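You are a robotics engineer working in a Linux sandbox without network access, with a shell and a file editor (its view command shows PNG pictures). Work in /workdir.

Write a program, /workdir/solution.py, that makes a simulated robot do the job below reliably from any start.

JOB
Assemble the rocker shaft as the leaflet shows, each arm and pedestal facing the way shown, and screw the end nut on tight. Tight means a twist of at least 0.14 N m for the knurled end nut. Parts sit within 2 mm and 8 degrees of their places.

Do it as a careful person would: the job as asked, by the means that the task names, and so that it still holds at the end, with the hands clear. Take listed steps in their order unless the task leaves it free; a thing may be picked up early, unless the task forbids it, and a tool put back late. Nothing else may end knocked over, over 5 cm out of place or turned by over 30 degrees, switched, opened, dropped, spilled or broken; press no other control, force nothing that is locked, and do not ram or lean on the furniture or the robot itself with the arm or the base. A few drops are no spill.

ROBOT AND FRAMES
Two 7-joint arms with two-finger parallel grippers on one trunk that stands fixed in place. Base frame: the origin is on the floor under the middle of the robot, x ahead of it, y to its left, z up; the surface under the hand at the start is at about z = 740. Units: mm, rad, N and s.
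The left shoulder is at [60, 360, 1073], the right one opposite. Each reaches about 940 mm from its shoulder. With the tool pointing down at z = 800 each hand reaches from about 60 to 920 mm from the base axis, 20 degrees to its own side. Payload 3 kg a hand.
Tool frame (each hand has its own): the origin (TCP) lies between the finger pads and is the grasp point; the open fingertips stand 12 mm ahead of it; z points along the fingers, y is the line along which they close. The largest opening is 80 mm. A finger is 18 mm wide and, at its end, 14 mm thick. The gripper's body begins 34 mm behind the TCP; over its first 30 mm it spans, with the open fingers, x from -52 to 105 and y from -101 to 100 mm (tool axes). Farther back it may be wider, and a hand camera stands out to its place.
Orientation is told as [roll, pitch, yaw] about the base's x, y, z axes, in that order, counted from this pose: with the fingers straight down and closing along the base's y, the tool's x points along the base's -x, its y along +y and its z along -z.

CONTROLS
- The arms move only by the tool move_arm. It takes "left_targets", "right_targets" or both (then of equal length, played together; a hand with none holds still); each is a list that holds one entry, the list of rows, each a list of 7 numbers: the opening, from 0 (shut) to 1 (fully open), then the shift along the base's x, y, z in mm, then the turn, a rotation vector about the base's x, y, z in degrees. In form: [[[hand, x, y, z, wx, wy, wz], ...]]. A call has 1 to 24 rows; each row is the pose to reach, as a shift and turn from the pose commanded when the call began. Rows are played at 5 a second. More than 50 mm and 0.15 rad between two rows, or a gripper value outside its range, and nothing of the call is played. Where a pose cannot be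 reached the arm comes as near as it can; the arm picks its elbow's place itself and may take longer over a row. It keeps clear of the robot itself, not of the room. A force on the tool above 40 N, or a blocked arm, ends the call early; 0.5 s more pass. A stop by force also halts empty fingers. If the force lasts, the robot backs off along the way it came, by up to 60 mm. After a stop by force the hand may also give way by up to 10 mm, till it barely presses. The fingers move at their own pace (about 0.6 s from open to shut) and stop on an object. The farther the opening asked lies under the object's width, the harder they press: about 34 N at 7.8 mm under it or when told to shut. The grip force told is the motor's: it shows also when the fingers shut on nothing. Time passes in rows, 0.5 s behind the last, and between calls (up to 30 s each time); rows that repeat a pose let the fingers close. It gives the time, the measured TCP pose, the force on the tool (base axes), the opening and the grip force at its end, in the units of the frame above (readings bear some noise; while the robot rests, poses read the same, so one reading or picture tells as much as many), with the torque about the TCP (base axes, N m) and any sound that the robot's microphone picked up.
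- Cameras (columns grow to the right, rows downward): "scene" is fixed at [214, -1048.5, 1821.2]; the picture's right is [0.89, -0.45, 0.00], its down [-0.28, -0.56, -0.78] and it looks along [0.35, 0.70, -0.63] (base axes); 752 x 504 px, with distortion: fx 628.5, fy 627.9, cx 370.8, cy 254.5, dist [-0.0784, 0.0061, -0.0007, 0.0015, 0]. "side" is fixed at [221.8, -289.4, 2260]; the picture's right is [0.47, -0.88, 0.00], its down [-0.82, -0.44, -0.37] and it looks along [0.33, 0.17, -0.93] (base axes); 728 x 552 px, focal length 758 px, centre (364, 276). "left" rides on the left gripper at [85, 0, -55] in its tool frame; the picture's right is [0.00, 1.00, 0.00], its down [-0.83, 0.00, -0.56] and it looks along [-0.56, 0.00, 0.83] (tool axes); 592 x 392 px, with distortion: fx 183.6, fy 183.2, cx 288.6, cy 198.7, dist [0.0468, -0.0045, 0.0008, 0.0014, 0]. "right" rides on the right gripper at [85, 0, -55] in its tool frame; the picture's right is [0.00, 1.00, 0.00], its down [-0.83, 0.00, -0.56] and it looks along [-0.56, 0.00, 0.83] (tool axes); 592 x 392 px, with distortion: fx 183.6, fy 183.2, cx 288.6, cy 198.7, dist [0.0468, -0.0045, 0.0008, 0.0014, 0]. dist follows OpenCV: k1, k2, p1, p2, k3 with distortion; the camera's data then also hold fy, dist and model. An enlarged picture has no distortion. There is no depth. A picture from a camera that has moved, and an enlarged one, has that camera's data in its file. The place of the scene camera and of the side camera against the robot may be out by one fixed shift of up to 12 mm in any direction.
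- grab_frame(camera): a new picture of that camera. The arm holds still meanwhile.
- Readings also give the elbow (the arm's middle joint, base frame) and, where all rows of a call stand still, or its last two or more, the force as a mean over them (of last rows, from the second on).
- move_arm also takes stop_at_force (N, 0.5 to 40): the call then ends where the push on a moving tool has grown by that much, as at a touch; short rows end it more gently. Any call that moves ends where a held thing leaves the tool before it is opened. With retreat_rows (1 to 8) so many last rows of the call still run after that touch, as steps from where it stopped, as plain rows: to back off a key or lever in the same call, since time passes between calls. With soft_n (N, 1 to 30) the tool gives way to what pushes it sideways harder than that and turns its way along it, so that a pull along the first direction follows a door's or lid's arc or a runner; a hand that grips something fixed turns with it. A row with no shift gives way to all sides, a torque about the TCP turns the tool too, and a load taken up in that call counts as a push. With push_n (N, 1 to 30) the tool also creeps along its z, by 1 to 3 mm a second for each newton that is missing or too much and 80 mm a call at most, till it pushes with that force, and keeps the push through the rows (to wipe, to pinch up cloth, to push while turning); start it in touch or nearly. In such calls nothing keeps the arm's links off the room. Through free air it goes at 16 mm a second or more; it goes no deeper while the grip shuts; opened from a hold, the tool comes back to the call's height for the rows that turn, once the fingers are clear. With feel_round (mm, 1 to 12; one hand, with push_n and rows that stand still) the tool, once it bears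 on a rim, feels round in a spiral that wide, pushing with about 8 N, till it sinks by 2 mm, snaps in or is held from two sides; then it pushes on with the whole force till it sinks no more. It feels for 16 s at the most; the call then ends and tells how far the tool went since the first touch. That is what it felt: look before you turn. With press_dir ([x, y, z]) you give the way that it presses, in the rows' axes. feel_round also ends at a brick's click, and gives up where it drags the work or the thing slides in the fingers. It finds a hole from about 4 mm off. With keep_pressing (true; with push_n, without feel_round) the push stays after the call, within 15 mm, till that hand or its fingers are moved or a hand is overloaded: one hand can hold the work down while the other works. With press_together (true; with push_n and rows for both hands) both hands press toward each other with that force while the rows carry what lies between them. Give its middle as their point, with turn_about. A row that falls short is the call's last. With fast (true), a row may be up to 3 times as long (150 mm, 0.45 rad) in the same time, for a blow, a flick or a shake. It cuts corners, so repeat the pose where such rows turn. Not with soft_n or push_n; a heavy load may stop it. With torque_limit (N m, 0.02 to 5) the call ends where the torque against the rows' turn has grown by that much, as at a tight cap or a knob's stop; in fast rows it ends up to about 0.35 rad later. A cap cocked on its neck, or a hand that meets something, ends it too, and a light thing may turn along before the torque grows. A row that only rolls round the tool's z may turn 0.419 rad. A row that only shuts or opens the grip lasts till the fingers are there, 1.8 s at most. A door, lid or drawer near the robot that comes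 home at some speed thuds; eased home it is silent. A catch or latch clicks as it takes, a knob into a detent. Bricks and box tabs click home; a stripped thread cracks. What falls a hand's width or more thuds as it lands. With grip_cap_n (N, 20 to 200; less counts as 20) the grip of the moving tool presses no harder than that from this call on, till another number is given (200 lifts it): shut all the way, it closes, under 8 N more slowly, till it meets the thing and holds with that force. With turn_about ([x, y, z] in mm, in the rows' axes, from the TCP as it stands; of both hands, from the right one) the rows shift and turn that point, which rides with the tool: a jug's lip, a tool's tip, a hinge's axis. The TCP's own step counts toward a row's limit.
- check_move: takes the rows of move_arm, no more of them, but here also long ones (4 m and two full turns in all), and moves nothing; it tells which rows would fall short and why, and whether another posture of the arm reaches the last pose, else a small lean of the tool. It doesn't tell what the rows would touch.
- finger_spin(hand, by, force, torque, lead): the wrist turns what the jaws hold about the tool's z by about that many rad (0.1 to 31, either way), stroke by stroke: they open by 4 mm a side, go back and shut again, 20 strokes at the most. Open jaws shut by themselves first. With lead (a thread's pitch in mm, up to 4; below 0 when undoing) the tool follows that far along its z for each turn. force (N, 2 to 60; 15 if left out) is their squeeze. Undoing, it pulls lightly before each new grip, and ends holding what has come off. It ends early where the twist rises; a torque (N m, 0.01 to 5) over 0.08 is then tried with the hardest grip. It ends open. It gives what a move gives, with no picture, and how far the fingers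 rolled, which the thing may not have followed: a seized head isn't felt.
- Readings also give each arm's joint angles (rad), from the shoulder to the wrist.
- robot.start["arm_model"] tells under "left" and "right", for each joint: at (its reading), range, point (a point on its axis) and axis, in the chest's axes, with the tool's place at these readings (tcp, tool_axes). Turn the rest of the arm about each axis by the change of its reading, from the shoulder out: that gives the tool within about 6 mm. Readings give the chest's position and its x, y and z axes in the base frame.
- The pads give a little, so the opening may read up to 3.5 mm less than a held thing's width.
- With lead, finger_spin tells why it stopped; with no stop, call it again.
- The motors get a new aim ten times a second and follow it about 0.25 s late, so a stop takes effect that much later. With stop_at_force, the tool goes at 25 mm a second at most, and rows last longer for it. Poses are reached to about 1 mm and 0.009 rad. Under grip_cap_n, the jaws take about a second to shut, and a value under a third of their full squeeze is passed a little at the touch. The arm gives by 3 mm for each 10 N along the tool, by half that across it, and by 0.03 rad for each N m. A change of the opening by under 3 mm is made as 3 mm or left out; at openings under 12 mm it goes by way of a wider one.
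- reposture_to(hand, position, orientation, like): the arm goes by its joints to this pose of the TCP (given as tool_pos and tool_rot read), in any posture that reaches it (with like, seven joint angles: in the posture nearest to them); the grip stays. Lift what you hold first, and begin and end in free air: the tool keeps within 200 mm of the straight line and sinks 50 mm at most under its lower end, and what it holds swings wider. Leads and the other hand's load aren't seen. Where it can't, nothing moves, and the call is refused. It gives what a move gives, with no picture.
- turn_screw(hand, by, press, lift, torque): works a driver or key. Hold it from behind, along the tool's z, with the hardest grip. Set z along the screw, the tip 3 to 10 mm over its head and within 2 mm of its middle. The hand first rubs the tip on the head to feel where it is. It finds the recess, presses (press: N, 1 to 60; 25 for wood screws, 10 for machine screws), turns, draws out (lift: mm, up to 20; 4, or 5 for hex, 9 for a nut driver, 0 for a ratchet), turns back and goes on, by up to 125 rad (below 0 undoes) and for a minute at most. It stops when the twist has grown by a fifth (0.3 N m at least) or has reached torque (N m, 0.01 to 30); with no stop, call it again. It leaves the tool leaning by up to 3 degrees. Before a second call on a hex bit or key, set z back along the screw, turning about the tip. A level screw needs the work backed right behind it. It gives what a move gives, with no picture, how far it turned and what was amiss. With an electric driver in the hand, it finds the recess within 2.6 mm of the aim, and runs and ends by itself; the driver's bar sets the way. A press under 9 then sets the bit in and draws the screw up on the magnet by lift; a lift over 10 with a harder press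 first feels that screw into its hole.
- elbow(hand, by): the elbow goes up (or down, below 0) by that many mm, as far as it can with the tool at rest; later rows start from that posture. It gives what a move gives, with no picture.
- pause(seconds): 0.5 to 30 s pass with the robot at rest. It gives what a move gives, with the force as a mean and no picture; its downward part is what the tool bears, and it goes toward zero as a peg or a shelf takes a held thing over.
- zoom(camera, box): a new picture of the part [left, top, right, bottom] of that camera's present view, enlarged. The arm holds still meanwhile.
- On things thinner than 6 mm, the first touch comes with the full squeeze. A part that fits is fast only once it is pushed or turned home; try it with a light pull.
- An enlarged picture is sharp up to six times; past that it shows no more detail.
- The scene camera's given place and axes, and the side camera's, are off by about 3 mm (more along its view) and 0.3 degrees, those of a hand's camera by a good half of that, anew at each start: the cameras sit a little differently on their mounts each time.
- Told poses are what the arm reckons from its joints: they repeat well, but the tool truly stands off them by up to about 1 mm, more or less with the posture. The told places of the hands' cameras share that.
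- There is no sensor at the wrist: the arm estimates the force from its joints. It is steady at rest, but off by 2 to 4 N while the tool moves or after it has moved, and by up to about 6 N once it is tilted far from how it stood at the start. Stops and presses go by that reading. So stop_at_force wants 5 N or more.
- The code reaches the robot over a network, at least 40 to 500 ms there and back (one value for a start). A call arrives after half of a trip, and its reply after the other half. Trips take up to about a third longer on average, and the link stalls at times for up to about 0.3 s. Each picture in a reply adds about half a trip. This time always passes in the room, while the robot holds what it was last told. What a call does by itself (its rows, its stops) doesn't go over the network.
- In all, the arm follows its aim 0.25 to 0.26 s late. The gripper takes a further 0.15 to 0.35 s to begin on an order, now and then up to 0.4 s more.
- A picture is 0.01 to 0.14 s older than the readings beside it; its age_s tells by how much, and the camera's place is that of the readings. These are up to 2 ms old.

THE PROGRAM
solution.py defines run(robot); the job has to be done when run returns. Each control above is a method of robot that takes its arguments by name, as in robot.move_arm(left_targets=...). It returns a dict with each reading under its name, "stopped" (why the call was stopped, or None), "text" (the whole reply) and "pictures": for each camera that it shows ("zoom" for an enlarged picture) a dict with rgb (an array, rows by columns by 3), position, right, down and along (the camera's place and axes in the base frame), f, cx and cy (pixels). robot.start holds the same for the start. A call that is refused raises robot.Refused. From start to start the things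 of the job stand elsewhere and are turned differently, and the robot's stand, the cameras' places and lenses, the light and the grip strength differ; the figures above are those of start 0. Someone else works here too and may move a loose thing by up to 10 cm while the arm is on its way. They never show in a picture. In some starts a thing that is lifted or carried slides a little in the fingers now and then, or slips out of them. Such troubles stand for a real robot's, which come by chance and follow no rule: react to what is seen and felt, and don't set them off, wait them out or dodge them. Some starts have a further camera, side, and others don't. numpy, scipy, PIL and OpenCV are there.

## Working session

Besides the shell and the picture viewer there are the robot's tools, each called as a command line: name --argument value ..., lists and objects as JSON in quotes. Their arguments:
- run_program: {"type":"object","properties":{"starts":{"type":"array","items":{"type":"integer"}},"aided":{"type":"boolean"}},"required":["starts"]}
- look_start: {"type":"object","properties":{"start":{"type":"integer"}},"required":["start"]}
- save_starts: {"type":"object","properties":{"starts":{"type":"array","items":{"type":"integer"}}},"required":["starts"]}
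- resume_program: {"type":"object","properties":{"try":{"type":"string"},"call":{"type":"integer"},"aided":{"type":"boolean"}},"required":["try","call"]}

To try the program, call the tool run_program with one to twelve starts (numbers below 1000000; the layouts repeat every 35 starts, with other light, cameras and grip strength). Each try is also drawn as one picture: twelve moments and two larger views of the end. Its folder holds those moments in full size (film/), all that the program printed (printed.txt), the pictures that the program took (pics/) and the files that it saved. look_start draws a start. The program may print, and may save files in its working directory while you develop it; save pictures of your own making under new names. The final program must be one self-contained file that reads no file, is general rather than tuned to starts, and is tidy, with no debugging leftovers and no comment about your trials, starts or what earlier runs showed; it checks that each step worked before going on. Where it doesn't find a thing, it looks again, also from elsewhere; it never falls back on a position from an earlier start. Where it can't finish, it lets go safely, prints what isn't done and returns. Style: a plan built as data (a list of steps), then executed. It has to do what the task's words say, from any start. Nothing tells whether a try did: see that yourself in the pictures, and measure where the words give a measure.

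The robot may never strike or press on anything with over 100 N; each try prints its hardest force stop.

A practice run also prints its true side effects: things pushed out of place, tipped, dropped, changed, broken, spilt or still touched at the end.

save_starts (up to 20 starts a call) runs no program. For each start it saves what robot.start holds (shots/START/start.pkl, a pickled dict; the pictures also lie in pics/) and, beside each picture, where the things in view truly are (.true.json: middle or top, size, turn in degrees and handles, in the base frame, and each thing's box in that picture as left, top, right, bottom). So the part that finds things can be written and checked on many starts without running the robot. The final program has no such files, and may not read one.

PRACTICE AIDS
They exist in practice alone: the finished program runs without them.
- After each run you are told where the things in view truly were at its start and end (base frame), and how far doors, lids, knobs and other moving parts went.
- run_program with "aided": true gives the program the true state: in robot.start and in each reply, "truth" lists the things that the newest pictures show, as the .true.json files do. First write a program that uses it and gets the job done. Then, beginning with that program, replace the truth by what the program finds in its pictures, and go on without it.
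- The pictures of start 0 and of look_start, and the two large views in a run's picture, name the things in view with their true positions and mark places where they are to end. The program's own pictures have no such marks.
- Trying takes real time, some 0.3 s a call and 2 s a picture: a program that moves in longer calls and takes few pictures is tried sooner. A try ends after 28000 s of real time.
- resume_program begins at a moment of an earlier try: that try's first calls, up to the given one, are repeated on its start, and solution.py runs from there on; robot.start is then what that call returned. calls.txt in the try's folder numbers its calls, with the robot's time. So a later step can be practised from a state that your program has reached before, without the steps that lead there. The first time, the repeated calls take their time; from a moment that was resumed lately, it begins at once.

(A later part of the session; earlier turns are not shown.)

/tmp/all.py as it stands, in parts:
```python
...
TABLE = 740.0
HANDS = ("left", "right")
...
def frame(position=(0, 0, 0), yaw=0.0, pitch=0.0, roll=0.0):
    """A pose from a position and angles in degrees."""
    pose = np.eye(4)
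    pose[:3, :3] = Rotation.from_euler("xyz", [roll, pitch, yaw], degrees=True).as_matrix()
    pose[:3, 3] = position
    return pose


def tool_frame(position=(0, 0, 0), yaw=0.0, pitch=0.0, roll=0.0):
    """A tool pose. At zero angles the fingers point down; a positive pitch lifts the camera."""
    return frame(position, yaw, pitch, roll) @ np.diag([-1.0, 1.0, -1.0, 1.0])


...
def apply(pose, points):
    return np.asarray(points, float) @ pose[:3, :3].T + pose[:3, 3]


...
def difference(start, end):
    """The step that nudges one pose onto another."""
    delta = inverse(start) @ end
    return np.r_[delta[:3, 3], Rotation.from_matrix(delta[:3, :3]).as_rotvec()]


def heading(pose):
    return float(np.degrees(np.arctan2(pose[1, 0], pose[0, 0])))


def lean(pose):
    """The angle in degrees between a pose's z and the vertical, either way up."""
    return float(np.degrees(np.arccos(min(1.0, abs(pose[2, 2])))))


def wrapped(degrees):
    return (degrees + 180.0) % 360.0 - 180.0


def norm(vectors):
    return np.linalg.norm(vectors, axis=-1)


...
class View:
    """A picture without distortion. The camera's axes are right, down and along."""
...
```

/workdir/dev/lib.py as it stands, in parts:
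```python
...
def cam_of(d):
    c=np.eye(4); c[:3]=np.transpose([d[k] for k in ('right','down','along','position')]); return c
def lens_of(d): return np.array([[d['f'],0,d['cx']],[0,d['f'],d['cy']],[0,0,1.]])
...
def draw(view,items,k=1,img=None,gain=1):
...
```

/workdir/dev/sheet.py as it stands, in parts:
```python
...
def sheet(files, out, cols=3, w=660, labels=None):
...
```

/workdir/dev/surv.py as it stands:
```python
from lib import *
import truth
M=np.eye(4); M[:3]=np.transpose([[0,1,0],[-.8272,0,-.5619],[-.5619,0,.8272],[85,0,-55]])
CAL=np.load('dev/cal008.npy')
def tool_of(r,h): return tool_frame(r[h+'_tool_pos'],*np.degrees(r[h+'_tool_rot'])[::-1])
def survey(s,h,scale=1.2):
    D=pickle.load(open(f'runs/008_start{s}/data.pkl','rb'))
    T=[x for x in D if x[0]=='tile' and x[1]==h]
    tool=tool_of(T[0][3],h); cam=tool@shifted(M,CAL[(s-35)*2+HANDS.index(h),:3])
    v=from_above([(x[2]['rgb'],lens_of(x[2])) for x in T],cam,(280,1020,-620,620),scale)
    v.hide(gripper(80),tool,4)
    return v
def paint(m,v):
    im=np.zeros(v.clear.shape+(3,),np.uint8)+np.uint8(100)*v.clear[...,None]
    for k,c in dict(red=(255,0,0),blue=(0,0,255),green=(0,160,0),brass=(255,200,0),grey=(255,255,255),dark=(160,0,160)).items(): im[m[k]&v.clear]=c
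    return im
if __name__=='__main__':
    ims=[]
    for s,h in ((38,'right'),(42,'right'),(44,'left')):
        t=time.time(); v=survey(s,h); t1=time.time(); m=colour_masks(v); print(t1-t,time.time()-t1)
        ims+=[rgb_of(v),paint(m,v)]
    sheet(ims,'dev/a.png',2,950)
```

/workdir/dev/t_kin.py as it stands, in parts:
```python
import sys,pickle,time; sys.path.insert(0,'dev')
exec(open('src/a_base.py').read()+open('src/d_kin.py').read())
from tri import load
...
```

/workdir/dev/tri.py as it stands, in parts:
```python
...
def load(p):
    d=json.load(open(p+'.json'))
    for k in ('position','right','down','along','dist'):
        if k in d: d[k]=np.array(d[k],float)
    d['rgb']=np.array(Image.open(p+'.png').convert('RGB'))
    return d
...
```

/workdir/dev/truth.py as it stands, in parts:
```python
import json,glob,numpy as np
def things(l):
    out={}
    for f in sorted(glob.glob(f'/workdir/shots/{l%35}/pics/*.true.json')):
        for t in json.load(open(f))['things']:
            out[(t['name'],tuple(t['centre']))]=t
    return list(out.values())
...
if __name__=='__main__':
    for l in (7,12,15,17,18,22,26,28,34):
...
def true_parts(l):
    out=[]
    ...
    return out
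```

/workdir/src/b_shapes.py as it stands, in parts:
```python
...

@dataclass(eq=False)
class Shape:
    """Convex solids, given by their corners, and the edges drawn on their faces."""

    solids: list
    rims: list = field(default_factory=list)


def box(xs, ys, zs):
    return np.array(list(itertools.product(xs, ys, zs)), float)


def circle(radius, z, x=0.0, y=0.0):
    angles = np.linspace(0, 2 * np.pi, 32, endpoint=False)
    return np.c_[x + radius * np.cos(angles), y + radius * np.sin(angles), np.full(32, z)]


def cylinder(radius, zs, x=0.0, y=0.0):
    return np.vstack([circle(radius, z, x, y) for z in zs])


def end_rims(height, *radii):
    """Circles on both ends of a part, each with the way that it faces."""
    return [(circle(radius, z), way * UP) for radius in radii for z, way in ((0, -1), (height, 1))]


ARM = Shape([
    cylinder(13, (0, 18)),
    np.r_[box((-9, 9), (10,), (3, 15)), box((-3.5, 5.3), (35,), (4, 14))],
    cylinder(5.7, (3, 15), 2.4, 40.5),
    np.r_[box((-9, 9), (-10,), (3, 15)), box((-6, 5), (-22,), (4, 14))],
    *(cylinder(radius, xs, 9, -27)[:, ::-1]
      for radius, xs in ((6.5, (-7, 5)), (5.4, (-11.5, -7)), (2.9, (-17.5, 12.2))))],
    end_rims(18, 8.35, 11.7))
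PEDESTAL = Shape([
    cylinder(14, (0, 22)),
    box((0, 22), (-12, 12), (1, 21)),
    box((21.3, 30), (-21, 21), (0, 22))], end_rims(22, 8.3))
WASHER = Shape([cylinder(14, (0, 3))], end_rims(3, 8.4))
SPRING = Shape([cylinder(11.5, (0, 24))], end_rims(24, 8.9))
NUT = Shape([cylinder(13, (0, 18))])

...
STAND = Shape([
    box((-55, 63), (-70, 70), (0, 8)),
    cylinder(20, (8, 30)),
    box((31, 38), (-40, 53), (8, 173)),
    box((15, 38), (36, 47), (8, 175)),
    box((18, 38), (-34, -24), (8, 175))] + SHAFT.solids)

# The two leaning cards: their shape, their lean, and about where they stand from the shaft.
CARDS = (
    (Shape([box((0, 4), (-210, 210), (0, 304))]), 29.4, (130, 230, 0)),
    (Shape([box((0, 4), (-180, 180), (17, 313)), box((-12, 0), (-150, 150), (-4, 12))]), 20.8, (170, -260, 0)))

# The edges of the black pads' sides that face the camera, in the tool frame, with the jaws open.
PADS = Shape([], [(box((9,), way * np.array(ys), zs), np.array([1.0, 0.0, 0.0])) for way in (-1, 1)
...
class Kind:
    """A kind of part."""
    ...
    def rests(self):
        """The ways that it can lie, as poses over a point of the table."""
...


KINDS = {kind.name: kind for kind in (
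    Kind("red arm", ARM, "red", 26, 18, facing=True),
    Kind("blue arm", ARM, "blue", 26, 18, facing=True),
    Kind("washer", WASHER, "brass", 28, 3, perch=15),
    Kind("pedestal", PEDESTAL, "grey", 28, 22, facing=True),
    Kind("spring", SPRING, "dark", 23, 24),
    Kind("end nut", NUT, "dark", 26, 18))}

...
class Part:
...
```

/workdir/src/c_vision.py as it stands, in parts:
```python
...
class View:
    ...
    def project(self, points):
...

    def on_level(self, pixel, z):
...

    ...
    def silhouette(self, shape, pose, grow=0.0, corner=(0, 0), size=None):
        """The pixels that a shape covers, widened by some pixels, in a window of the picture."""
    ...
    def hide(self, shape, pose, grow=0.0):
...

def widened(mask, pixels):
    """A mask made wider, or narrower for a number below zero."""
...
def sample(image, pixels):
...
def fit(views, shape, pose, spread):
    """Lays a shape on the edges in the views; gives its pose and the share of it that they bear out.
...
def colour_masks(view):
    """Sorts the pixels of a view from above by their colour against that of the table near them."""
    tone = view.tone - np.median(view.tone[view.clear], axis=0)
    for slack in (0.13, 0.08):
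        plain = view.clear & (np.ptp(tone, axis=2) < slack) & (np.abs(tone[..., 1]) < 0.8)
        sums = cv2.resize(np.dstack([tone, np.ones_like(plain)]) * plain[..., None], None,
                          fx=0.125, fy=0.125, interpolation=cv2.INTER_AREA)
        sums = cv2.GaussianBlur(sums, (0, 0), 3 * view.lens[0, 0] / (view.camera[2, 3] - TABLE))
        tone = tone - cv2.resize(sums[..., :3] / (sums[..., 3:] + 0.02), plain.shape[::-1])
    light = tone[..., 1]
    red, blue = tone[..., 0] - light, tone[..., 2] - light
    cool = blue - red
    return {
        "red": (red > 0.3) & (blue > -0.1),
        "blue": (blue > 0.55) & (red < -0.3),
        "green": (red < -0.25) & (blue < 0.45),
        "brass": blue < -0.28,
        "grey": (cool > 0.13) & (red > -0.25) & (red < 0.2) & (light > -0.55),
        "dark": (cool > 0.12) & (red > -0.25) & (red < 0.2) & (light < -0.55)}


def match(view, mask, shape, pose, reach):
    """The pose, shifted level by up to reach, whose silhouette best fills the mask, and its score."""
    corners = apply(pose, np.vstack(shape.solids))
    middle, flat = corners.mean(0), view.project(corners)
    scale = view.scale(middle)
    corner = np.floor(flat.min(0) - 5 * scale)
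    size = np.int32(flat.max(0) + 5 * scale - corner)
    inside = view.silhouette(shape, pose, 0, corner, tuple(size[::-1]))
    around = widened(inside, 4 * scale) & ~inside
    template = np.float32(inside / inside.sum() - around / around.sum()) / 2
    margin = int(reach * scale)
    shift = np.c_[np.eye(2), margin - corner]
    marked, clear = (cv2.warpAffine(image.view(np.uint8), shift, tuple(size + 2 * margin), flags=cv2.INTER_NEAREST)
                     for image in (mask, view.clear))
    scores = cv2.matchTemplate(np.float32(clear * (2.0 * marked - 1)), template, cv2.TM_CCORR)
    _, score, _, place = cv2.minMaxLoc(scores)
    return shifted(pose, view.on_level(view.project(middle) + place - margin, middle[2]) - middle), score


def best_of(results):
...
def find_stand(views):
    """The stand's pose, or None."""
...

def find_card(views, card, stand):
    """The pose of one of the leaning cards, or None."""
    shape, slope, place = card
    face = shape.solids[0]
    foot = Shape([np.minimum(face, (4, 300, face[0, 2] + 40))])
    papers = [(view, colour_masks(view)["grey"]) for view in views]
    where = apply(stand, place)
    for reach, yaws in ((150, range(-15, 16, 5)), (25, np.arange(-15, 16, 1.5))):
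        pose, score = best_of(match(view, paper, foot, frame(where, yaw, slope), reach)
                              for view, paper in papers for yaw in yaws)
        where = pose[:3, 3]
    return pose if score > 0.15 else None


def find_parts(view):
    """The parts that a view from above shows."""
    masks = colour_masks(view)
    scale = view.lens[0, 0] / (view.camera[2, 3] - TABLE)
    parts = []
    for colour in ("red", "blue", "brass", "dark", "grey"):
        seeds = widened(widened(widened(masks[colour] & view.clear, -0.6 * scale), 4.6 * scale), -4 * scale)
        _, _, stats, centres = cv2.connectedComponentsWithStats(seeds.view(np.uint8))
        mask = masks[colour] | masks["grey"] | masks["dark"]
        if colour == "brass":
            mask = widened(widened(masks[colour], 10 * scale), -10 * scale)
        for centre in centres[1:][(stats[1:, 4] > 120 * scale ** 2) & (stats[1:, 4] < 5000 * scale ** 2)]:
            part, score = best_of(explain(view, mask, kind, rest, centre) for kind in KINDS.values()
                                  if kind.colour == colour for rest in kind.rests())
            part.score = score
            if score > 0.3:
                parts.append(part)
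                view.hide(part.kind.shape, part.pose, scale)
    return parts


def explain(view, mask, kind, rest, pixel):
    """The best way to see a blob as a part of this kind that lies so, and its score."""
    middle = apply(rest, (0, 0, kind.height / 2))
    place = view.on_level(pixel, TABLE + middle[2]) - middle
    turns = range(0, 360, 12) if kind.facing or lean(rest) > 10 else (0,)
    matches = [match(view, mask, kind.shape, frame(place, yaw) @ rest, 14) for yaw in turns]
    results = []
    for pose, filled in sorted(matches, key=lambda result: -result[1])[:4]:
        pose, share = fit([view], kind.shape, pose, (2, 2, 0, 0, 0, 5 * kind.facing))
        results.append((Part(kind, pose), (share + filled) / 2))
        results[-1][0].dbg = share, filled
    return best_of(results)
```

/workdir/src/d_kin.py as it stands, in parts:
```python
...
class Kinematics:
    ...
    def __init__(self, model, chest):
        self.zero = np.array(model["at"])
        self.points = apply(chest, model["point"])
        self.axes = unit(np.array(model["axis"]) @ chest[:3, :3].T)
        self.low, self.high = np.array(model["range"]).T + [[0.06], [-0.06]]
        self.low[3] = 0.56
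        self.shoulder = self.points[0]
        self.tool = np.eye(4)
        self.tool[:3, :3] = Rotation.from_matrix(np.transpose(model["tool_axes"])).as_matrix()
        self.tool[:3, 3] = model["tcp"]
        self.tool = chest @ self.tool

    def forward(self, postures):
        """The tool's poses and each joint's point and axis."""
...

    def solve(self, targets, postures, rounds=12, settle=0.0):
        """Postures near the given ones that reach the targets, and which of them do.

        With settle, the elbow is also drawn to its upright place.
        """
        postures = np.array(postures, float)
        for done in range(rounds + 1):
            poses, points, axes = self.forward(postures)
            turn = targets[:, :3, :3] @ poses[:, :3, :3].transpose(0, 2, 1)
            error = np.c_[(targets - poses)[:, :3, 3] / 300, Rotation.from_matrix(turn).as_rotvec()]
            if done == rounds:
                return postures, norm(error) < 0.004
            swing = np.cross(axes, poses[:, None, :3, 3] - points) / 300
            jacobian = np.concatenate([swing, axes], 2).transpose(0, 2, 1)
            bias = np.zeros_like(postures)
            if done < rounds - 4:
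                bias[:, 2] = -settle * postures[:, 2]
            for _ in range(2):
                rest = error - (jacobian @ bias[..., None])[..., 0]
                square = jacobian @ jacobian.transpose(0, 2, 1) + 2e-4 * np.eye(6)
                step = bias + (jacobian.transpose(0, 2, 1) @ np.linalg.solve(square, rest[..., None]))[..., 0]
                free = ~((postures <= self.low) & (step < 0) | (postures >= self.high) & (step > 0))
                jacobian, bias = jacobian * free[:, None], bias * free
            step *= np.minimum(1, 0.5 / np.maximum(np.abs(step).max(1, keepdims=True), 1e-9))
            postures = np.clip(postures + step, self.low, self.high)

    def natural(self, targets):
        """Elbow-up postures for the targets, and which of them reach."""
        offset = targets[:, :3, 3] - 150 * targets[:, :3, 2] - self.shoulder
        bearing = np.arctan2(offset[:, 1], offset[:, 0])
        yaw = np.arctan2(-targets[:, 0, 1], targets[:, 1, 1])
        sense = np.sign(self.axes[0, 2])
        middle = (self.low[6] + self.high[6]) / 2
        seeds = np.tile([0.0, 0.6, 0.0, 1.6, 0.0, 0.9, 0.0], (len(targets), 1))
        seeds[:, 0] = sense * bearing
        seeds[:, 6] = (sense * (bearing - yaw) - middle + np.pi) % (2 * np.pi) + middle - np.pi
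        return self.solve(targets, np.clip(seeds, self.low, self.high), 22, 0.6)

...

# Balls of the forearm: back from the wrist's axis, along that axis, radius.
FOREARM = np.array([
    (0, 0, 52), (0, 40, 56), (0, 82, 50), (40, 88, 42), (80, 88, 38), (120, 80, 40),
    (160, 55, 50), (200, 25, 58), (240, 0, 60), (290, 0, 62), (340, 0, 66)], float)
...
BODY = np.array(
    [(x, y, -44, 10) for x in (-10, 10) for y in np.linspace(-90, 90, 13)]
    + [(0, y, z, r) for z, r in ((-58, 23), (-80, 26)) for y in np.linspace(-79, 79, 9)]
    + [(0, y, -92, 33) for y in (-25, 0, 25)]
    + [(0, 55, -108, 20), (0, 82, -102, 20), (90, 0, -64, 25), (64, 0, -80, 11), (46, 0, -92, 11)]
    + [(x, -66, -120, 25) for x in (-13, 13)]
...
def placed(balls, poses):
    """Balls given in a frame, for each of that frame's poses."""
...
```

View /workdir/dev/a.png

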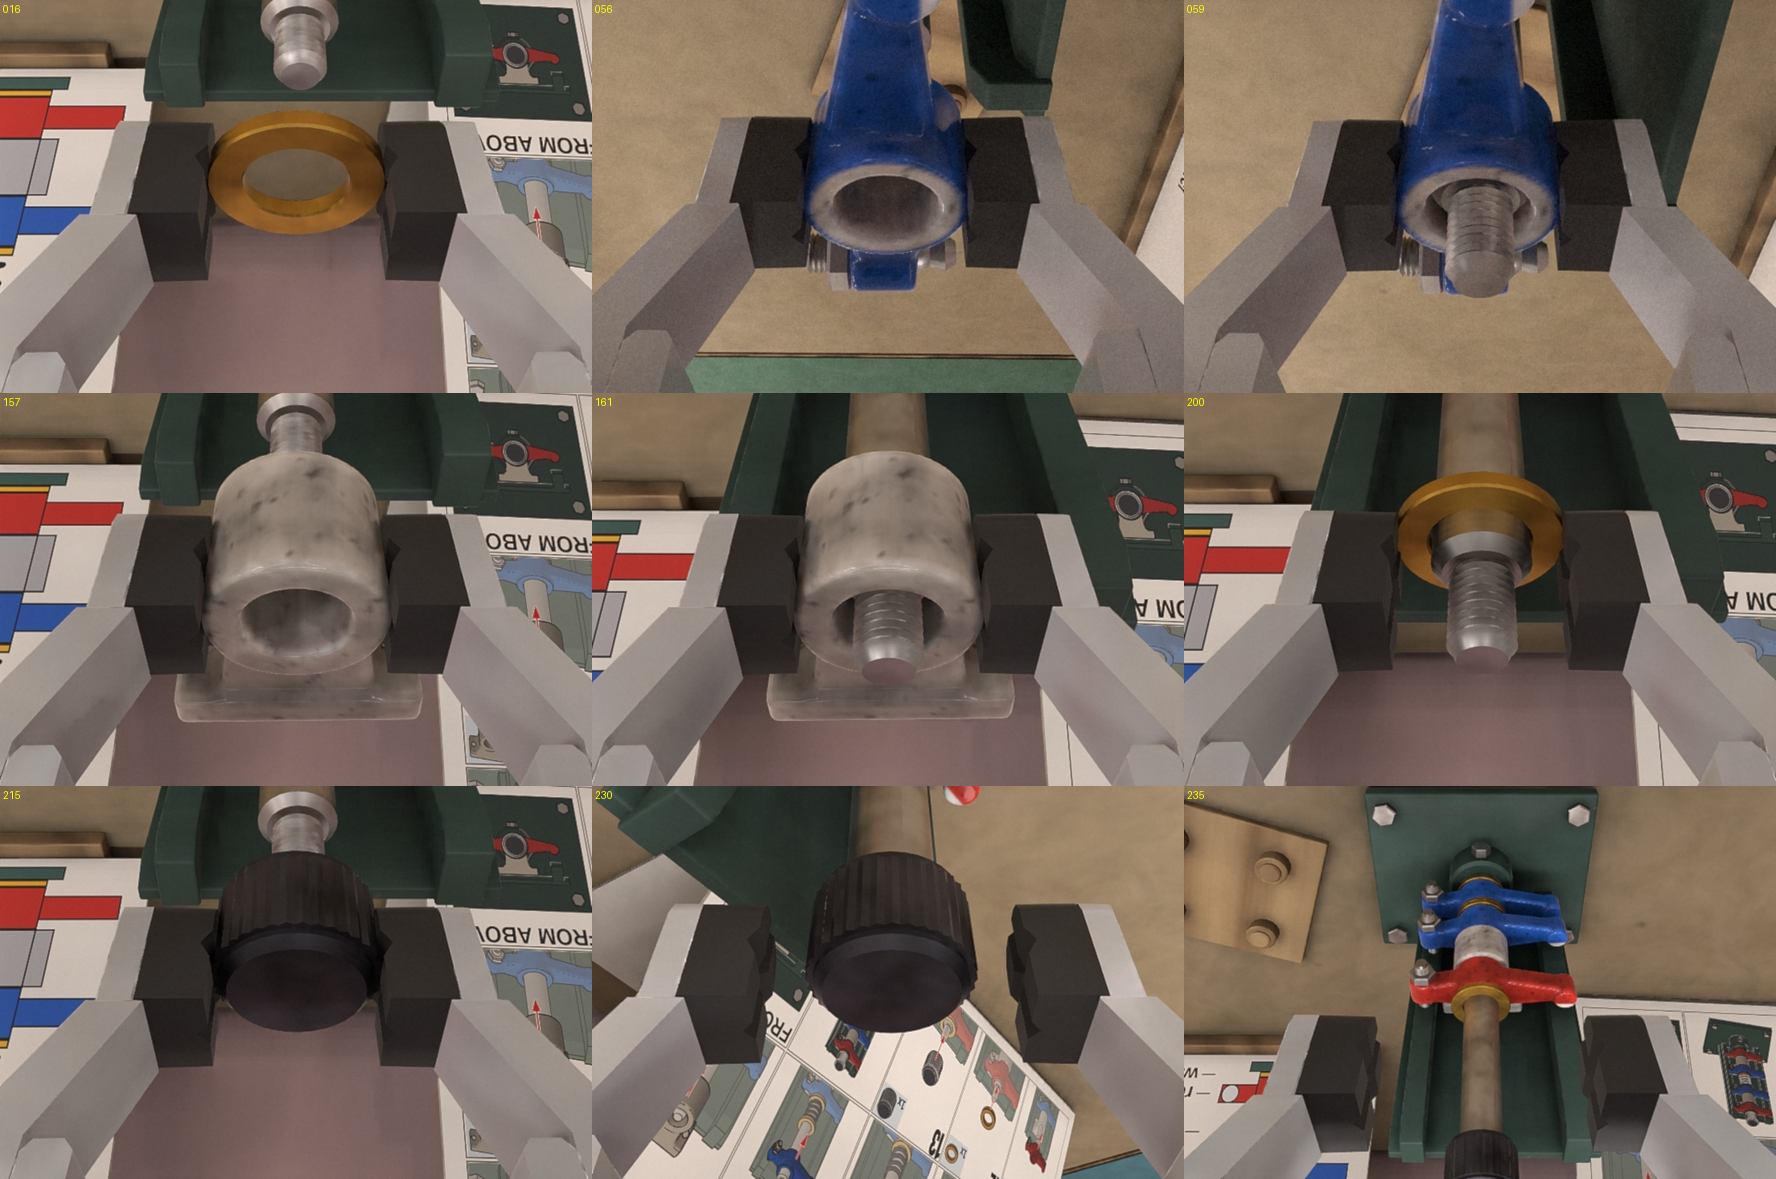

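```bash
cd /workdir; python3 - <<'E'
s=open('src/b_shapes.py').read()
s=s.replace('''SPRING = Shape([cylinder(11.5, (0, 24))], end_rims(24, 8.9))
NUT = Shape([cylinder(13, (0, 18))])''','''SPRING = Shape([np.r_[cylinder(11.4, (1.8, 22.2)), cylinder(10.3, (0.3, 23.7))]],
               [(circle(8.9, z), way * UP) for z, way in ((1.5, -1), (22.5, 1))])
NUT = Shape([cylinder(12.8, (0, 14.5)), np.r_[cylinder(11.8, (14.5, 16.5)), circle(10.3, 18)]])''')
s=s.replace("(130, 230, 0)","(140, 290, 0)")
s=s.replace('''    Kind("pedestal", PEDESTAL, "grey", 28, 22, facing=True),
    Kind("spring", SPRING, "dark", 23, 24),
    Kind("end nut", NUT, "dark", 26, 18))}''','''    Kind("pedestal", PEDESTAL, "grey", 28, 22, facing=True),
    Kind("spring", SPRING, "grey", 23, 24),
    Kind("end nut", NUT, "grey", 26, 18))}''')
open('src/b_shapes.py','w').write(s)
s=open('src/c_vision.py').read()
i=s.index('    light = tone[..., 1]'); j=s.index('def match')
s=s[:i]+'''    light = tone[..., 1]
    red, blue = tone[..., 0] - light, tone[..., 2] - light
    masks = {
        "red": (red > 0.28) & (blue > -0.12),
        "blue": (blue > 0.45) & (red < -0.2) & (blue + red > 0.05),
        "green": (red < -0.25) & (blue + red < 0.05),
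        "brass": blue < -0.28,
        "grey": (blue - red > 0.11) & (np.abs(red) < 0.25),
        "dark": light < -0.4}
    masks["thing"] = masks["red"] | (blue - red > 0.09)
    return masks


'''+s[j:]
s=s.replace('colour_masks(view)["grey"]) for view in views]','colour_masks(view)["thing"]) for view in views]')
i=s.index('def find_parts')
s=s[:i]+'''def find_parts(view):
    """The parts that a view from above shows."""
    masks = colour_masks(view)
    scale = view.lens[0, 0] / (view.camera[2, 3] - TABLE)
    parts = []
    for colour, bridge in (("red", 15), ("blue", 15), ("brass", 10), ("grey", 4)):
        marked = widened(widened(masks[colour] & view.clear, -0.7 * scale), 0.7 * scale)
        blobs = widened(widened(marked, bridge * scale), -bridge * scale)
        _, _, stats, centres = cv2.connectedComponentsWithStats(blobs.view(np.uint8))
        areas = stats[:, cv2.CC_STAT_AREA] / scale ** 2
        mask = blobs if colour == "brass" else masks["thing"] | blobs
        for centre in centres[(areas > 120) & (areas < 6000)]:
            part, score = best_of(explain(view, mask, masks["dark"], kind, rest, centre)
                                  for kind in KINDS.values() if kind.colour == colour for rest in kind.rests())
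            part.score = score
            if score > 0.3:
                parts.append(part)
                view.hide(part.kind.shape, part.pose, 2 * scale)
    return parts


def explain(view, mask, dark, kind, rest, pixel):
    """The best way to see a blob as a part of this kind that lies so, and its score."""
    middle = apply(rest, (0, 0, kind.height / 2))
    place = view.on_level(pixel, TABLE + middle[2]) - middle
    turns = range(0, 360, 12) if kind.facing or lean(rest) > 10 else (0,)
    matches = [match(view, mask, kind.shape, frame(place, yaw) @ rest, 14) for yaw in turns]
    results = []
    for pose, filled in sorted(matches, key=lambda result: -result[1])[:3]:
        pose, share = fit([view], kind.shape, pose, (2, 2, 0, 0, 0, 5 * kind.facing))
        results.append((Part(kind, pose), (share + filled) / 2 + 0.08 * (rest[2, 3] == kind.perch)))
        top = view.project(apply(pose, np.vstack([circle(r, kind.height - 1) for r in (2, 4, 6, 8, 9.5)])))
        results[-1][0].dbg = share, filled, sample(view.tone, top[None])[0].std(0).mean(), dark[view.silhouette(kind.shape, pose)].mean()
    return best_of(results)
'''
open('src/c_vision.py','w').write(s)
E
cat > dev/t3.py <<'E'
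from surv import *
ims=[];E={}
for s in range(35,47):
    t=time.time(); V=[survey(s,h) for h in HANDS]
    st=find_stand(V)
    for v in V: v.hide(STAND,st,3)
    cards=[find_card(V,c,st) for c in CARDS]
    line=f'{s} '+' '.join('None' if c is None else f'{(c[:2,3]-st[:2,3]).round()}{heading(c):.0f}' for c in cards)
    T=truth.true_parts(s); seen=set()
    for v in V:
        for c,p in zip(CARDS,cards):
            if p is not None: v.hide(c[0],p,5)
        P=find_parts(v)
        for p in P:
            i=np.argmin([np.hypot(*(np.array(x[1][:2])-p.pose[:2,3])) for x in T]); k,c,yaw=T[i]
            e=p.pose[:3,3]-c; dy=wrapped(heading(p.pose)-yaw)*p.kind.facing
            if k!=p.kind.name or norm(e)>7 or abs(dy)>5: line+=f'\n   BAD {p.kind.name} ({k}) {p.pose[:3,3].round()} {norm(e):.0f} {dy:.0f} {np.round(p.dbg,2)}'
            else: seen.add(i); E.setdefault(k,[]).append([*e[:2],dy,*p.dbg])
    print(line,'missing',[(T[i][0],np.round(T[i][1][:2]).tolist()) for i in range(len(T)) if i not in seen],round(time.time()-t,1))
for k,e in E.items(): e=np.array(e); print(k,len(e),e.std(0).round(2)[:3],e.min(0)[3:].round(2),e.mean(0)[3:].round(2),e.max(0)[3:].round(2))
E
python3 dev/t3.py
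```

```text
35 [152. 242.]3 [ 142. -325.]0 missing [] 7.2
36 [158. 302.]0 [ 144. -219.]0 missing [] 7.4
37 [158. 260.]0 [ 178. -264.]0
   BAD end nut (washer) [729. -86. 740.] 107 -0 [0.45 0.1  0.03 0.01]
   BAD spring (spring) [ 729. -363.  740.] 7 0 [0.6  0.86 0.37 0.82] missing [] 7.7
38 [150. 250.]3 [ 146. -176.]0
   BAD washer (washer) [ 813. -177.  740.] 22 -0 [0.86 0.93 0.25 0.06] missing [] 7.4
39 [150. 333.]-3 [ 177. -265.]0
   BAD pedestal (pedestal) [885. 136. 740.] 133 -13 [0.71 0.18 0.51 0.5 ]
   BAD pedestal (pedestal) [919. 145. 740.] 164 -179 [0.5  0.14 0.72 0.64] missing [] 7.7
40 [126. 322.]-6 [ 178. -267.]0
   BAD pedestal (pedestal) [744. 115. 740.] 21 -105 [0.62 0.35 0.34 0.39]
   BAD pedestal (pedestal) [901. 203. 740.] 123 -79 [0.31 0.42 0.05 0.09] missing [('pedestal', [749.0, 95.0])] 7.5
41 [151. 299.]-2 [ 174. -268.]0
   BAD pedestal (end nut) [824. -68. 740.] 44 82 [0.83 0.2  0.16 0.49]
   BAD pedestal (washer) [696. -31. 740.] 93 149 [0.59 0.29 0.02 0.13] missing [] 7.6
42 [120. 308.]3 [ 179. -264.]0
   BAD end nut (washer) [907.  -1. 740.] 231 -0 [0.61 0.27 0.04 0.94]
   BAD pedestal (red arm) [910. 159. 740.] 213 -150 [0.52 0.3  0.57 0.31] missing [] 8.0
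43 [122. 286.]-3 [ 180. -266.]0
   BAD spring (washer) [ 912. -488.  740.] 411 0 [0.56 0.22 0.46 0.97] missing [] 7.6
44 [ 95. 354.]3 [ 178. -262.]0
   BAD end nut (spring) [789. -95. 740.] 6 0 [0.73 0.59 0.34 0.87]
   BAD pedestal (blue arm) [783. 541. 740.] 337 161 [0.34 0.29 0.02 0.26] missing [] 8.0
45 [131. 259.]2 [ 176. -253.]0
   BAD end nut (blue arm) [897. 488. 740.] 311 0 [0.45 0.22 0.03 0.01] missing [] 8.1
46 [140. 263.]-2 [ 179. -266.]0
   BAD end nut (spring) [884. 114. 740.] 123 0 [0.69 0.15 0.46 0.32]
   BAD pedestal (spring) [890. 148. 740.] 157 -43 [0.35 0.31 0.06 0.04] missing [] 8.6
red arm 48 [1.34 1.23 0.92] [0.53 0.58 0.31 0.31] [0.64 0.79 0.43 0.5 ] [0.73 0.89 1.01 0.79]
blue arm 45 [1.28 1.29 0.6 ] [0.54 0.57 0.33 0.09] [0.66 0.69 0.41 0.24] [0.74 0.79 0.56 0.47]
washer 95 [1.62 1.47 0.  ] [0.68 0.37 0.16 0.  ] [0.85 0.9  0.23 0.13] [0.96 0.98 0.31 0.24]
spring 20 [1.38 1.07 0.  ] [0.53 0.42 0.18 0.75] [0.66 0.84 0.24 0.82] [0.91 0.93 0.3  0.88]
pedestal 44 [1.75 1.27 0.79] [0.65 0.57 0.3  0.  ] [0.76 0.84 0.38 0.04] [0.84 0.93 0.68 0.26]
end nut 22 [1.49 1.44 0.  ] [0.7  0.4  0.06 0.87] [0.82 0.79 0.09 0.94] [0.96 0.87 0.43 0.97]
```

```bash
cd /workdir; cat > dev/t2.py <<'E'
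from surv import *
ims=[]
for s in (39,40,42,44,46,35):
    V=[survey(s,h) for h in HANDS]
    st=find_stand(V)
    for v in V: v.hide(STAND,st,3)
    cards=[find_card(V,c,st) for c in CARDS]
    D=pickle.load(open(f'runs/008_start{s}/data.pkl','rb'))
    for t,h,d,r in D:
        if t=='wide' and h==('left' if s%2==0 else 'right'):
            K=lens_of(d); v=View(cv2.undistort(d['rgb'],K,np.array(d['dist'])),cam_of(d),K)
            ims.append(draw(v,[(c[0],p,(255,0,0)) for c,p in zip(CARDS,cards)],2,gain=1.2)[360:760])
sheet(ims,'dev/a.png',2,980)
E
python3 dev/t2.py
```

```text
(no output)
```

View /workdir/dev/a.png

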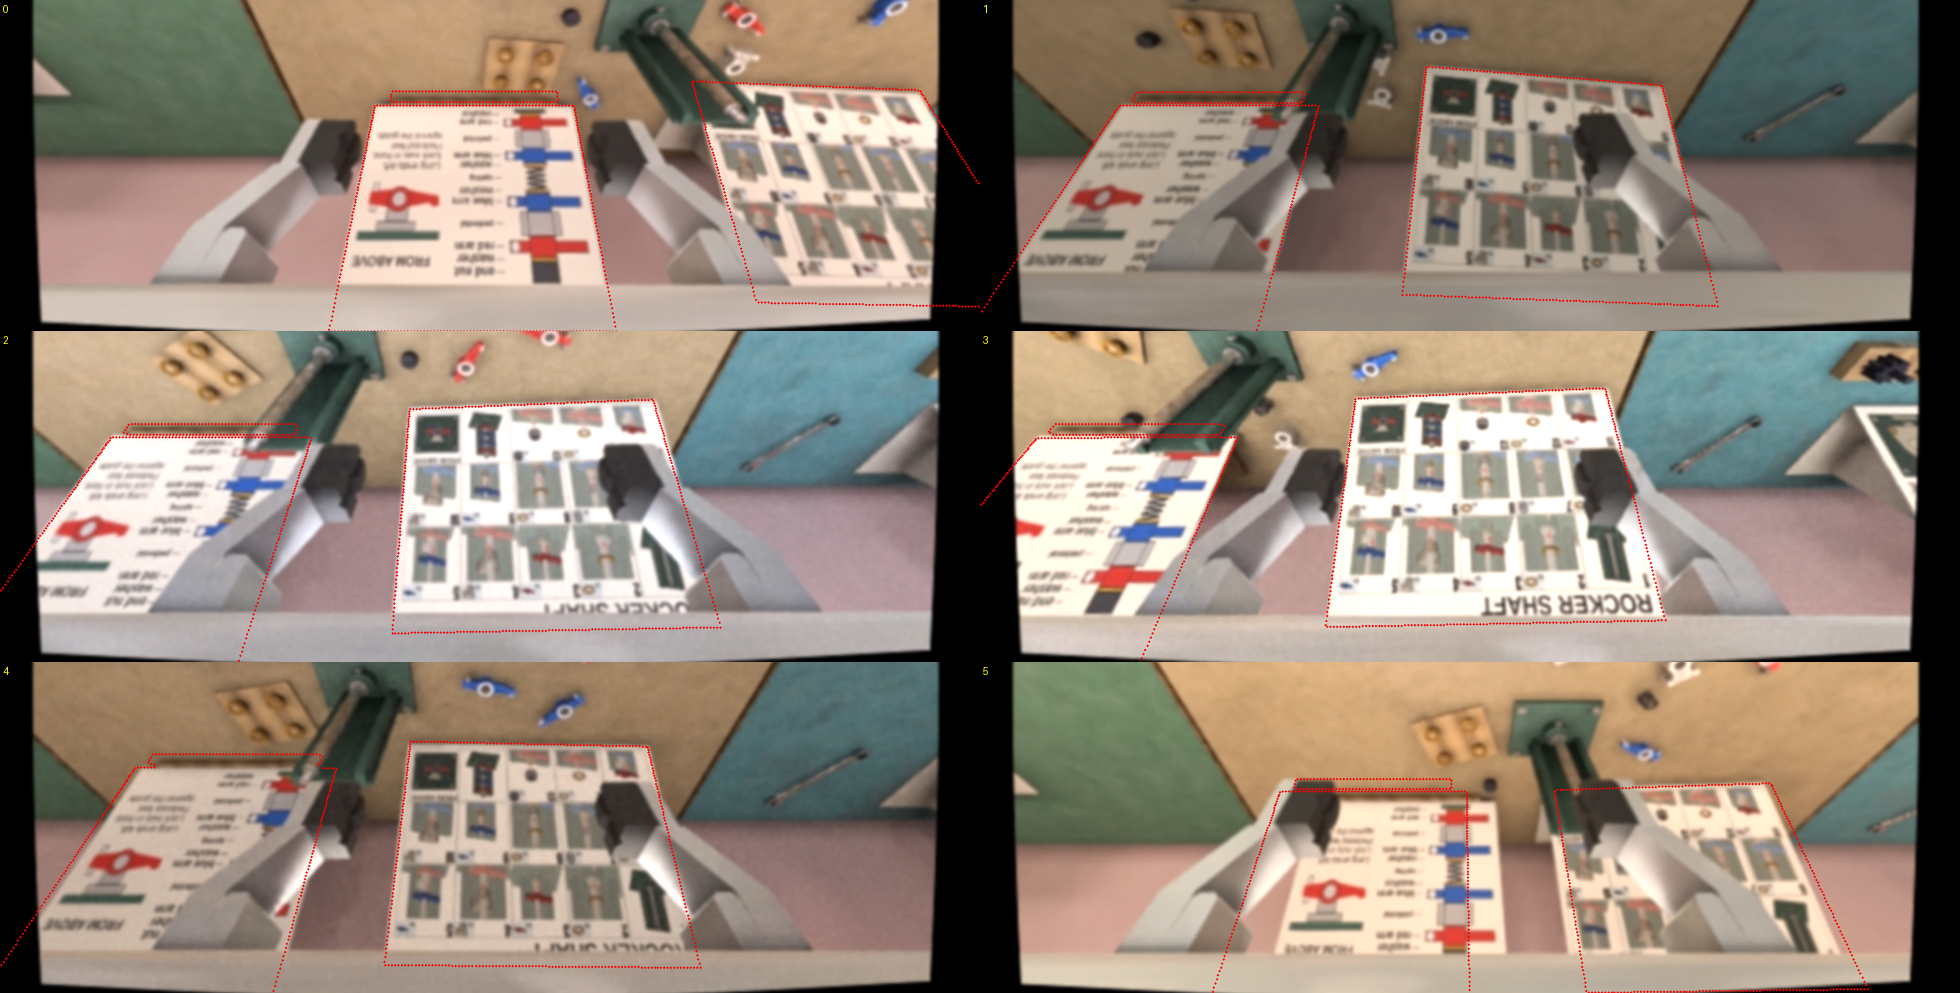

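```bash
cd /workdir; python3 - <<'E'
s=open('src/b_shapes.py').read()
i=s.index('# The two leaning cards'); j=s.index('# The edges of the black')
s=s[:i]+'''# A peg of the washers' rack with its share of the board, from the washer on it.
PEG = Shape([cylinder(11, (-15, 0)), cylinder(7, (0, 3)), cylinder(45, (-15, -11))])


@dataclass
class Card:
    """A leaning card. Its frame leans with it and starts where its face would meet the table."""

    half_width: float
    span: tuple     # where its face begins and ends
    slope: float    # in degrees from the vertical
    place: tuple    # about where it stands from the shaft

    def foot(self):
        return Shape([box((0, 1), (-self.half_width, self.half_width), self.span[0] + np.array([0, 40]))])

    def bulk(self):
        """The card with the prop behind it and the ledge that a raised card stands on."""
        ys = (-self.half_width, self.half_width)
        heel = apply(frame(pitch=-self.slope), box((260,), ys, (0,)))
        ledge = [box((-12, 0), ys, (-4, 12))] if self.span[0] else []
        return Shape([np.r_[box((0,), ys, self.span), heel]] + ledge)


CARDS = (Card(210, (0, 304), 29.4, (140, 290, 0)), Card(180, (17, 313), 20.8, (175, -260, 0)))

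'''+s[j:]
i=s.index('@dataclass(eq=False)\nclass Kind')
s=s[:i]+'''@dataclass(eq=False)
class Kind:
    """A kind of part."""

    name: str
    shape: Shape
    colour: str
    height: float
    hold: float             # how far above its lower end the TCP takes it
    grips: list             # ways to grip it: the jaws' turn, their middle's x, and its width there
    facing: bool = False    # whether its turn on the shaft matters
    perch: float = 0.0      # how high above the table it is kept

    def rests(self):
        """The ways that it can lie, as poses over a point of the table."""
        return [frame((0, 0, z)) for z in sorted({self.perch, 0.0}, reverse=True)]


def round_grips(width):
    return [(turn, 0, width) for turn in range(0, 360, 15)]


ARM_GRIPS = [(side + skew, 0, 26) for side in (-90, 90) for skew in (0, -15, 15)]
PEDESTAL_GRIPS = [(side + skew, 0, 28) for side in (0, 180) for skew in (0, -8, 8)] + [(-90, 8, 44), (90, 8, 44)]
KINDS = {kind.name: kind for kind in (
    Kind("red arm", ARM, "red", 18, 16, ARM_GRIPS, facing=True),
    Kind("blue arm", ARM, "blue", 18, 16, ARM_GRIPS, facing=True),
    Kind("washer", WASHER, "brass", 3, 6.5, round_grips(28), perch=15),
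    Kind("pedestal", PEDESTAL, "grey", 22, 19, PEDESTAL_GRIPS, facing=True),
    Kind("spring", SPRING, "grey", 24, 20, round_grips(23)),
    Kind("end nut", NUT, "grey", 18, 18, round_grips(26)))}


@dataclass(eq=False)
class Part:
    kind: Kind
    pose: np.ndarray
'''
open('src/b_shapes.py','w').write(s)

s=open('src/c_vision.py').read()
i=s.index('def find_card')
s=s[:i]+'''def find_card(views, card, stand):
    """The pose of one of the leaning cards, or None."""
    papers = [(view, colour_masks(view)["thing"]) for view in views]
    where = apply(stand, card.place)
    for reach, yaws in ((130, range(-15, 16, 5)), (25, np.arange(-15, 16, 1.5))):
        pose, score = best_of(match(view, paper, card.foot(), frame(where, yaw, card.slope), reach)
                              for view, paper in papers for yaw in yaws)
        where = pose[:3, 3]
    return pose if score > 0.15 else None


def find_parts(view):
    """The parts that a view from above shows, and the pixels where it shows none."""
    masks = colour_masks(view)
    bare = view.clear & ~masks["thing"] & ~masks["brass"]
    scale = view.lens[0, 0] / (view.camera[2, 3] - TABLE)
    parts = []
    for colour, bridge in (("red", 15), ("blue", 15), ("brass", 10), ("grey", 4)):
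        marked = widened(widened(masks[colour] & view.clear, -0.7 * scale), 0.7 * scale)
        blobs = widened(widened(marked, bridge * scale), -bridge * scale)
        _, _, stats, centres = cv2.connectedComponentsWithStats(blobs.view(np.uint8))
        areas = stats[:, cv2.CC_STAT_AREA] / scale ** 2
        mask = blobs if colour == "brass" else masks["thing"] | blobs
        for centre in centres[1:][(areas[1:] > 120) & (areas[1:] < 6000)]:
            readings = [reading for kind in KINDS.values() if kind.colour == colour for rest in kind.rests()
                        for reading in explain(view, mask, kind, rest, centre)
                        if has_its_look(view, masks["dark"], reading[0])]
            if readings:
                part, _ = best_of(readings)
                parts.append(part)
                view.hide(part.kind.shape, part.pose, 2 * scale)
    return parts, bare


def explain(view, mask, kind, rest, pixel):
    """Ways to see a blob as a part of this kind that rests so, each with a score."""
    middle = apply(rest, (0, 0, kind.height / 2))
    place = view.on_level(pixel, TABLE + middle[2]) - middle
    turns = range(0, 360, 12) if kind.facing or lean(rest) > 10 else (0,)
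    matches = [match(view, mask, kind.shape, frame(place, yaw) @ rest, 14) for yaw in turns]
    for pose, filled in sorted(matches, key=lambda result: -result[1])[:3]:
        if filled > 0.45:
            pose, share = fit([view], kind.shape, pose, (2, 2, 0, 0, 0, 5 * kind.facing))
            if share > 0.45:
                yield Part(kind, pose), share + filled + 0.16 * (rest[2, 3] == kind.perch)


def has_its_look(view, dark, part):
    """Tells the grey parts apart: a pedestal is light, and only the nut has a plain top."""
    kind = part.kind
    if kind.colour != "grey":
        return True
    is_dark = dark[view.silhouette(kind.shape, part.pose) & view.clear].mean() > 0.45
    if kind.shape is PEDESTAL:
        return not is_dark
    top = np.vstack([circle(radius, kind.height - 1) for radius in (2, 4, 6, 8, 9.5)])
    is_plain = sample(view.tone, view.project(apply(part.pose, top))[None])[0].std(0).mean() < 0.15
    return is_dark and is_plain == (kind.shape is NUT)
'''
open('src/c_vision.py','w').write(s)

s=open('src/d_kin.py').read()
s=s.replace('''        self.shoulder = self.points[0]
''','''        self.shoulder = self.points[0]
        self.sense = np.sign(self.axes[0, 2])     # the two arms are mirror images
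''')
i=s.index('    def natural'); j=s.index('# Balls of the forearm')
s=s[:i]+'''    def angles(self, poses):
        """The bearing from the shoulder and the tool's roll, pitch and yaw, as the wrist is wound."""
        offset = poses[:, :3, 3] - 150 * poses[:, :3, 2] - self.shoulder
        bearing = np.degrees(np.arctan2(offset[:, 1], offset[:, 0]))
        angles = Rotation.from_matrix(poses[:, :3, :3] * (-1, 1, -1)).as_euler("xyz", degrees=True)
        unwound = bearing - self.sense * np.degrees(self.low[6] + self.high[6]) / 2
        angles[:, 2] = unwound + wrapped(angles[:, 2] - unwound)
        return bearing, angles

    def natural(self, targets):
        """Elbow-up postures for the targets, and which of them reach."""
        bearing, angles = self.angles(targets)
        seeds = np.tile([0.0, 0.6, 0.0, 1.6, 0.0, 0.9, 0.0], (len(targets), 1))
        seeds[:, 0] = self.sense * np.radians(bearing)
        seeds[:, 6] = self.sense * np.radians(bearing - angles[:, 2])
        return self.solve(targets, np.clip(seeds, self.low, self.high))

    def line(self, start, end, step):
        """Poses in short steps from one pose to another, turning the way that the wrist allows."""
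        ends = np.array([start, end])
        angles = self.angles(ends)[1]
        if norm(difference(start, end)[3:]) < 0.3:
            angles[1, 2] = angles[0, 2] + wrapped(angles[1, 2] - angles[0, 2])
        count = int(max(norm(end[:3, 3] - start[:3, 3]) / step, np.abs(angles[1] - angles[0]).sum() / 7.5)) + 1
        places = np.linspace(*ends[:, :3, 3], count + 1)[1:]
        turns = np.linspace(*angles, count + 1)[1:, ::-1]
        return np.array([tool_frame(place, *turn) for place, turn in zip(places, turns)])

    def balls(self, postures):
        """Balls (x, y, z, radius) that fill the forearm, the wrist and the gripper's body."""
        poses, points, axes = self.forward(postures)
        wrist, side = points[:, 5], -self.sense * axes[:, 5]
        back = axes[:, 4] * np.sign(np.sum(axes[:, 4] * (points[:, 3] - wrist), 1))[:, None]
        centres = wrist[:, None] + FOREARM[:, :1] * back[:, None] + FOREARM[:, 1:2] * side[:, None]
        bridge = (wrist + poses[:, :3, 3] - 207 * poses[:, :3, 2]) / 2
        centres = np.concatenate([centres, bridge[:, None]], 1)
        radii = np.broadcast_to(np.r_[FOREARM[:, 2], 50][:, None] + 8, centres.shape[:2] + (1,))
        body = placed(BODY * (1, -self.sense, 1, 1) + (0, 0, 0, 3), poses)
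        return np.concatenate([np.concatenate([centres, radii], 2), body], 1)


'''+s[j:]
s=s.replace('''    def solve(self, targets, postures, rounds=12, settle=0.0):
        """Postures near the given ones that reach the targets, and which of them do.

        With settle, the elbow is also drawn to its upright place.
        """
        postures = np.array(postures, float)
''','''    def solve(self, targets, postures, rounds=22):
        """Goes from these postures to ones that reach the targets, and tells which of them do."""
''').replace("-settle * postures","-0.6 * postures")
open('src/d_kin.py','w').write(s)
E
cat > dev/t2.py <<'E'
from lib import *
st=pickle.load(open('shots/0/start.pkl','rb'))
print([k for k in st if k not in('pictures','text','arm_model')])
for h in HANDS: print(h,np.round(st['arm_model'][h]['axis'],2).tolist(),st['arm_model'][h]['range'])
E
python3 dev/t2.py; grep -n "chest" dev/t_kin.py
```

```text
['stopped', 't', 'left_tool_pos', 'left_tool_rot', 'left_force', 'left_wrist_torque', 'left_gripper_width', 'left_grip_force', 'left_joint angles', 'left_elbow', 'right_tool_pos', 'right_tool_rot', 'right_force', 'right_wrist_torque', 'right_gripper_width', 'right_grip_force', 'right_joint angles', 'right_elbow', 'chest position', 'chest axes']
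left [[0.0, 0.0, -1.0], [0.27, 0.96, 0.0], [-0.15, 0.04, -0.99], [0.36, 0.93, -0.02], [-0.92, 0.36, 0.17], [0.36, 0.93, 0.0], [0.0, -0.0, 1.0]] [[-2.86234, 2.86234], [-1.72788, 1.72788], [-2.86234, 2.86234], [0.10472, 3.03687], [-2.86234, 2.86234], [-0.57596, 3.12414], [-3.64774, 2.07694]]
right [[0.0, 0.0, 1.0], [-0.07, 1.0, 0.0], [-0.35, -0.02, 0.94], [-0.14, 0.99, -0.03], [0.91, 0.12, -0.39], [-0.13, 0.99, -0.0], [-0.0, -0.0, -1.0]] [[-2.86234, 2.86234], [-1.72788, 1.72788], [-2.86234, 2.86234], [0.10472, 3.03687], [-2.86234, 2.86234], [-0.57596, 3.12414], [-3.64774, 2.07694]]
7:K={h:Kinematics(d['arm_model'][h],frame(d['chest position'])) for h in HANDS}
34:d=pickle.load(open('shots/5/start.pkl','rb'));K={h:Kinematics(d['arm_model'][h],frame(d['chest position'])) for h in HANDS}
```

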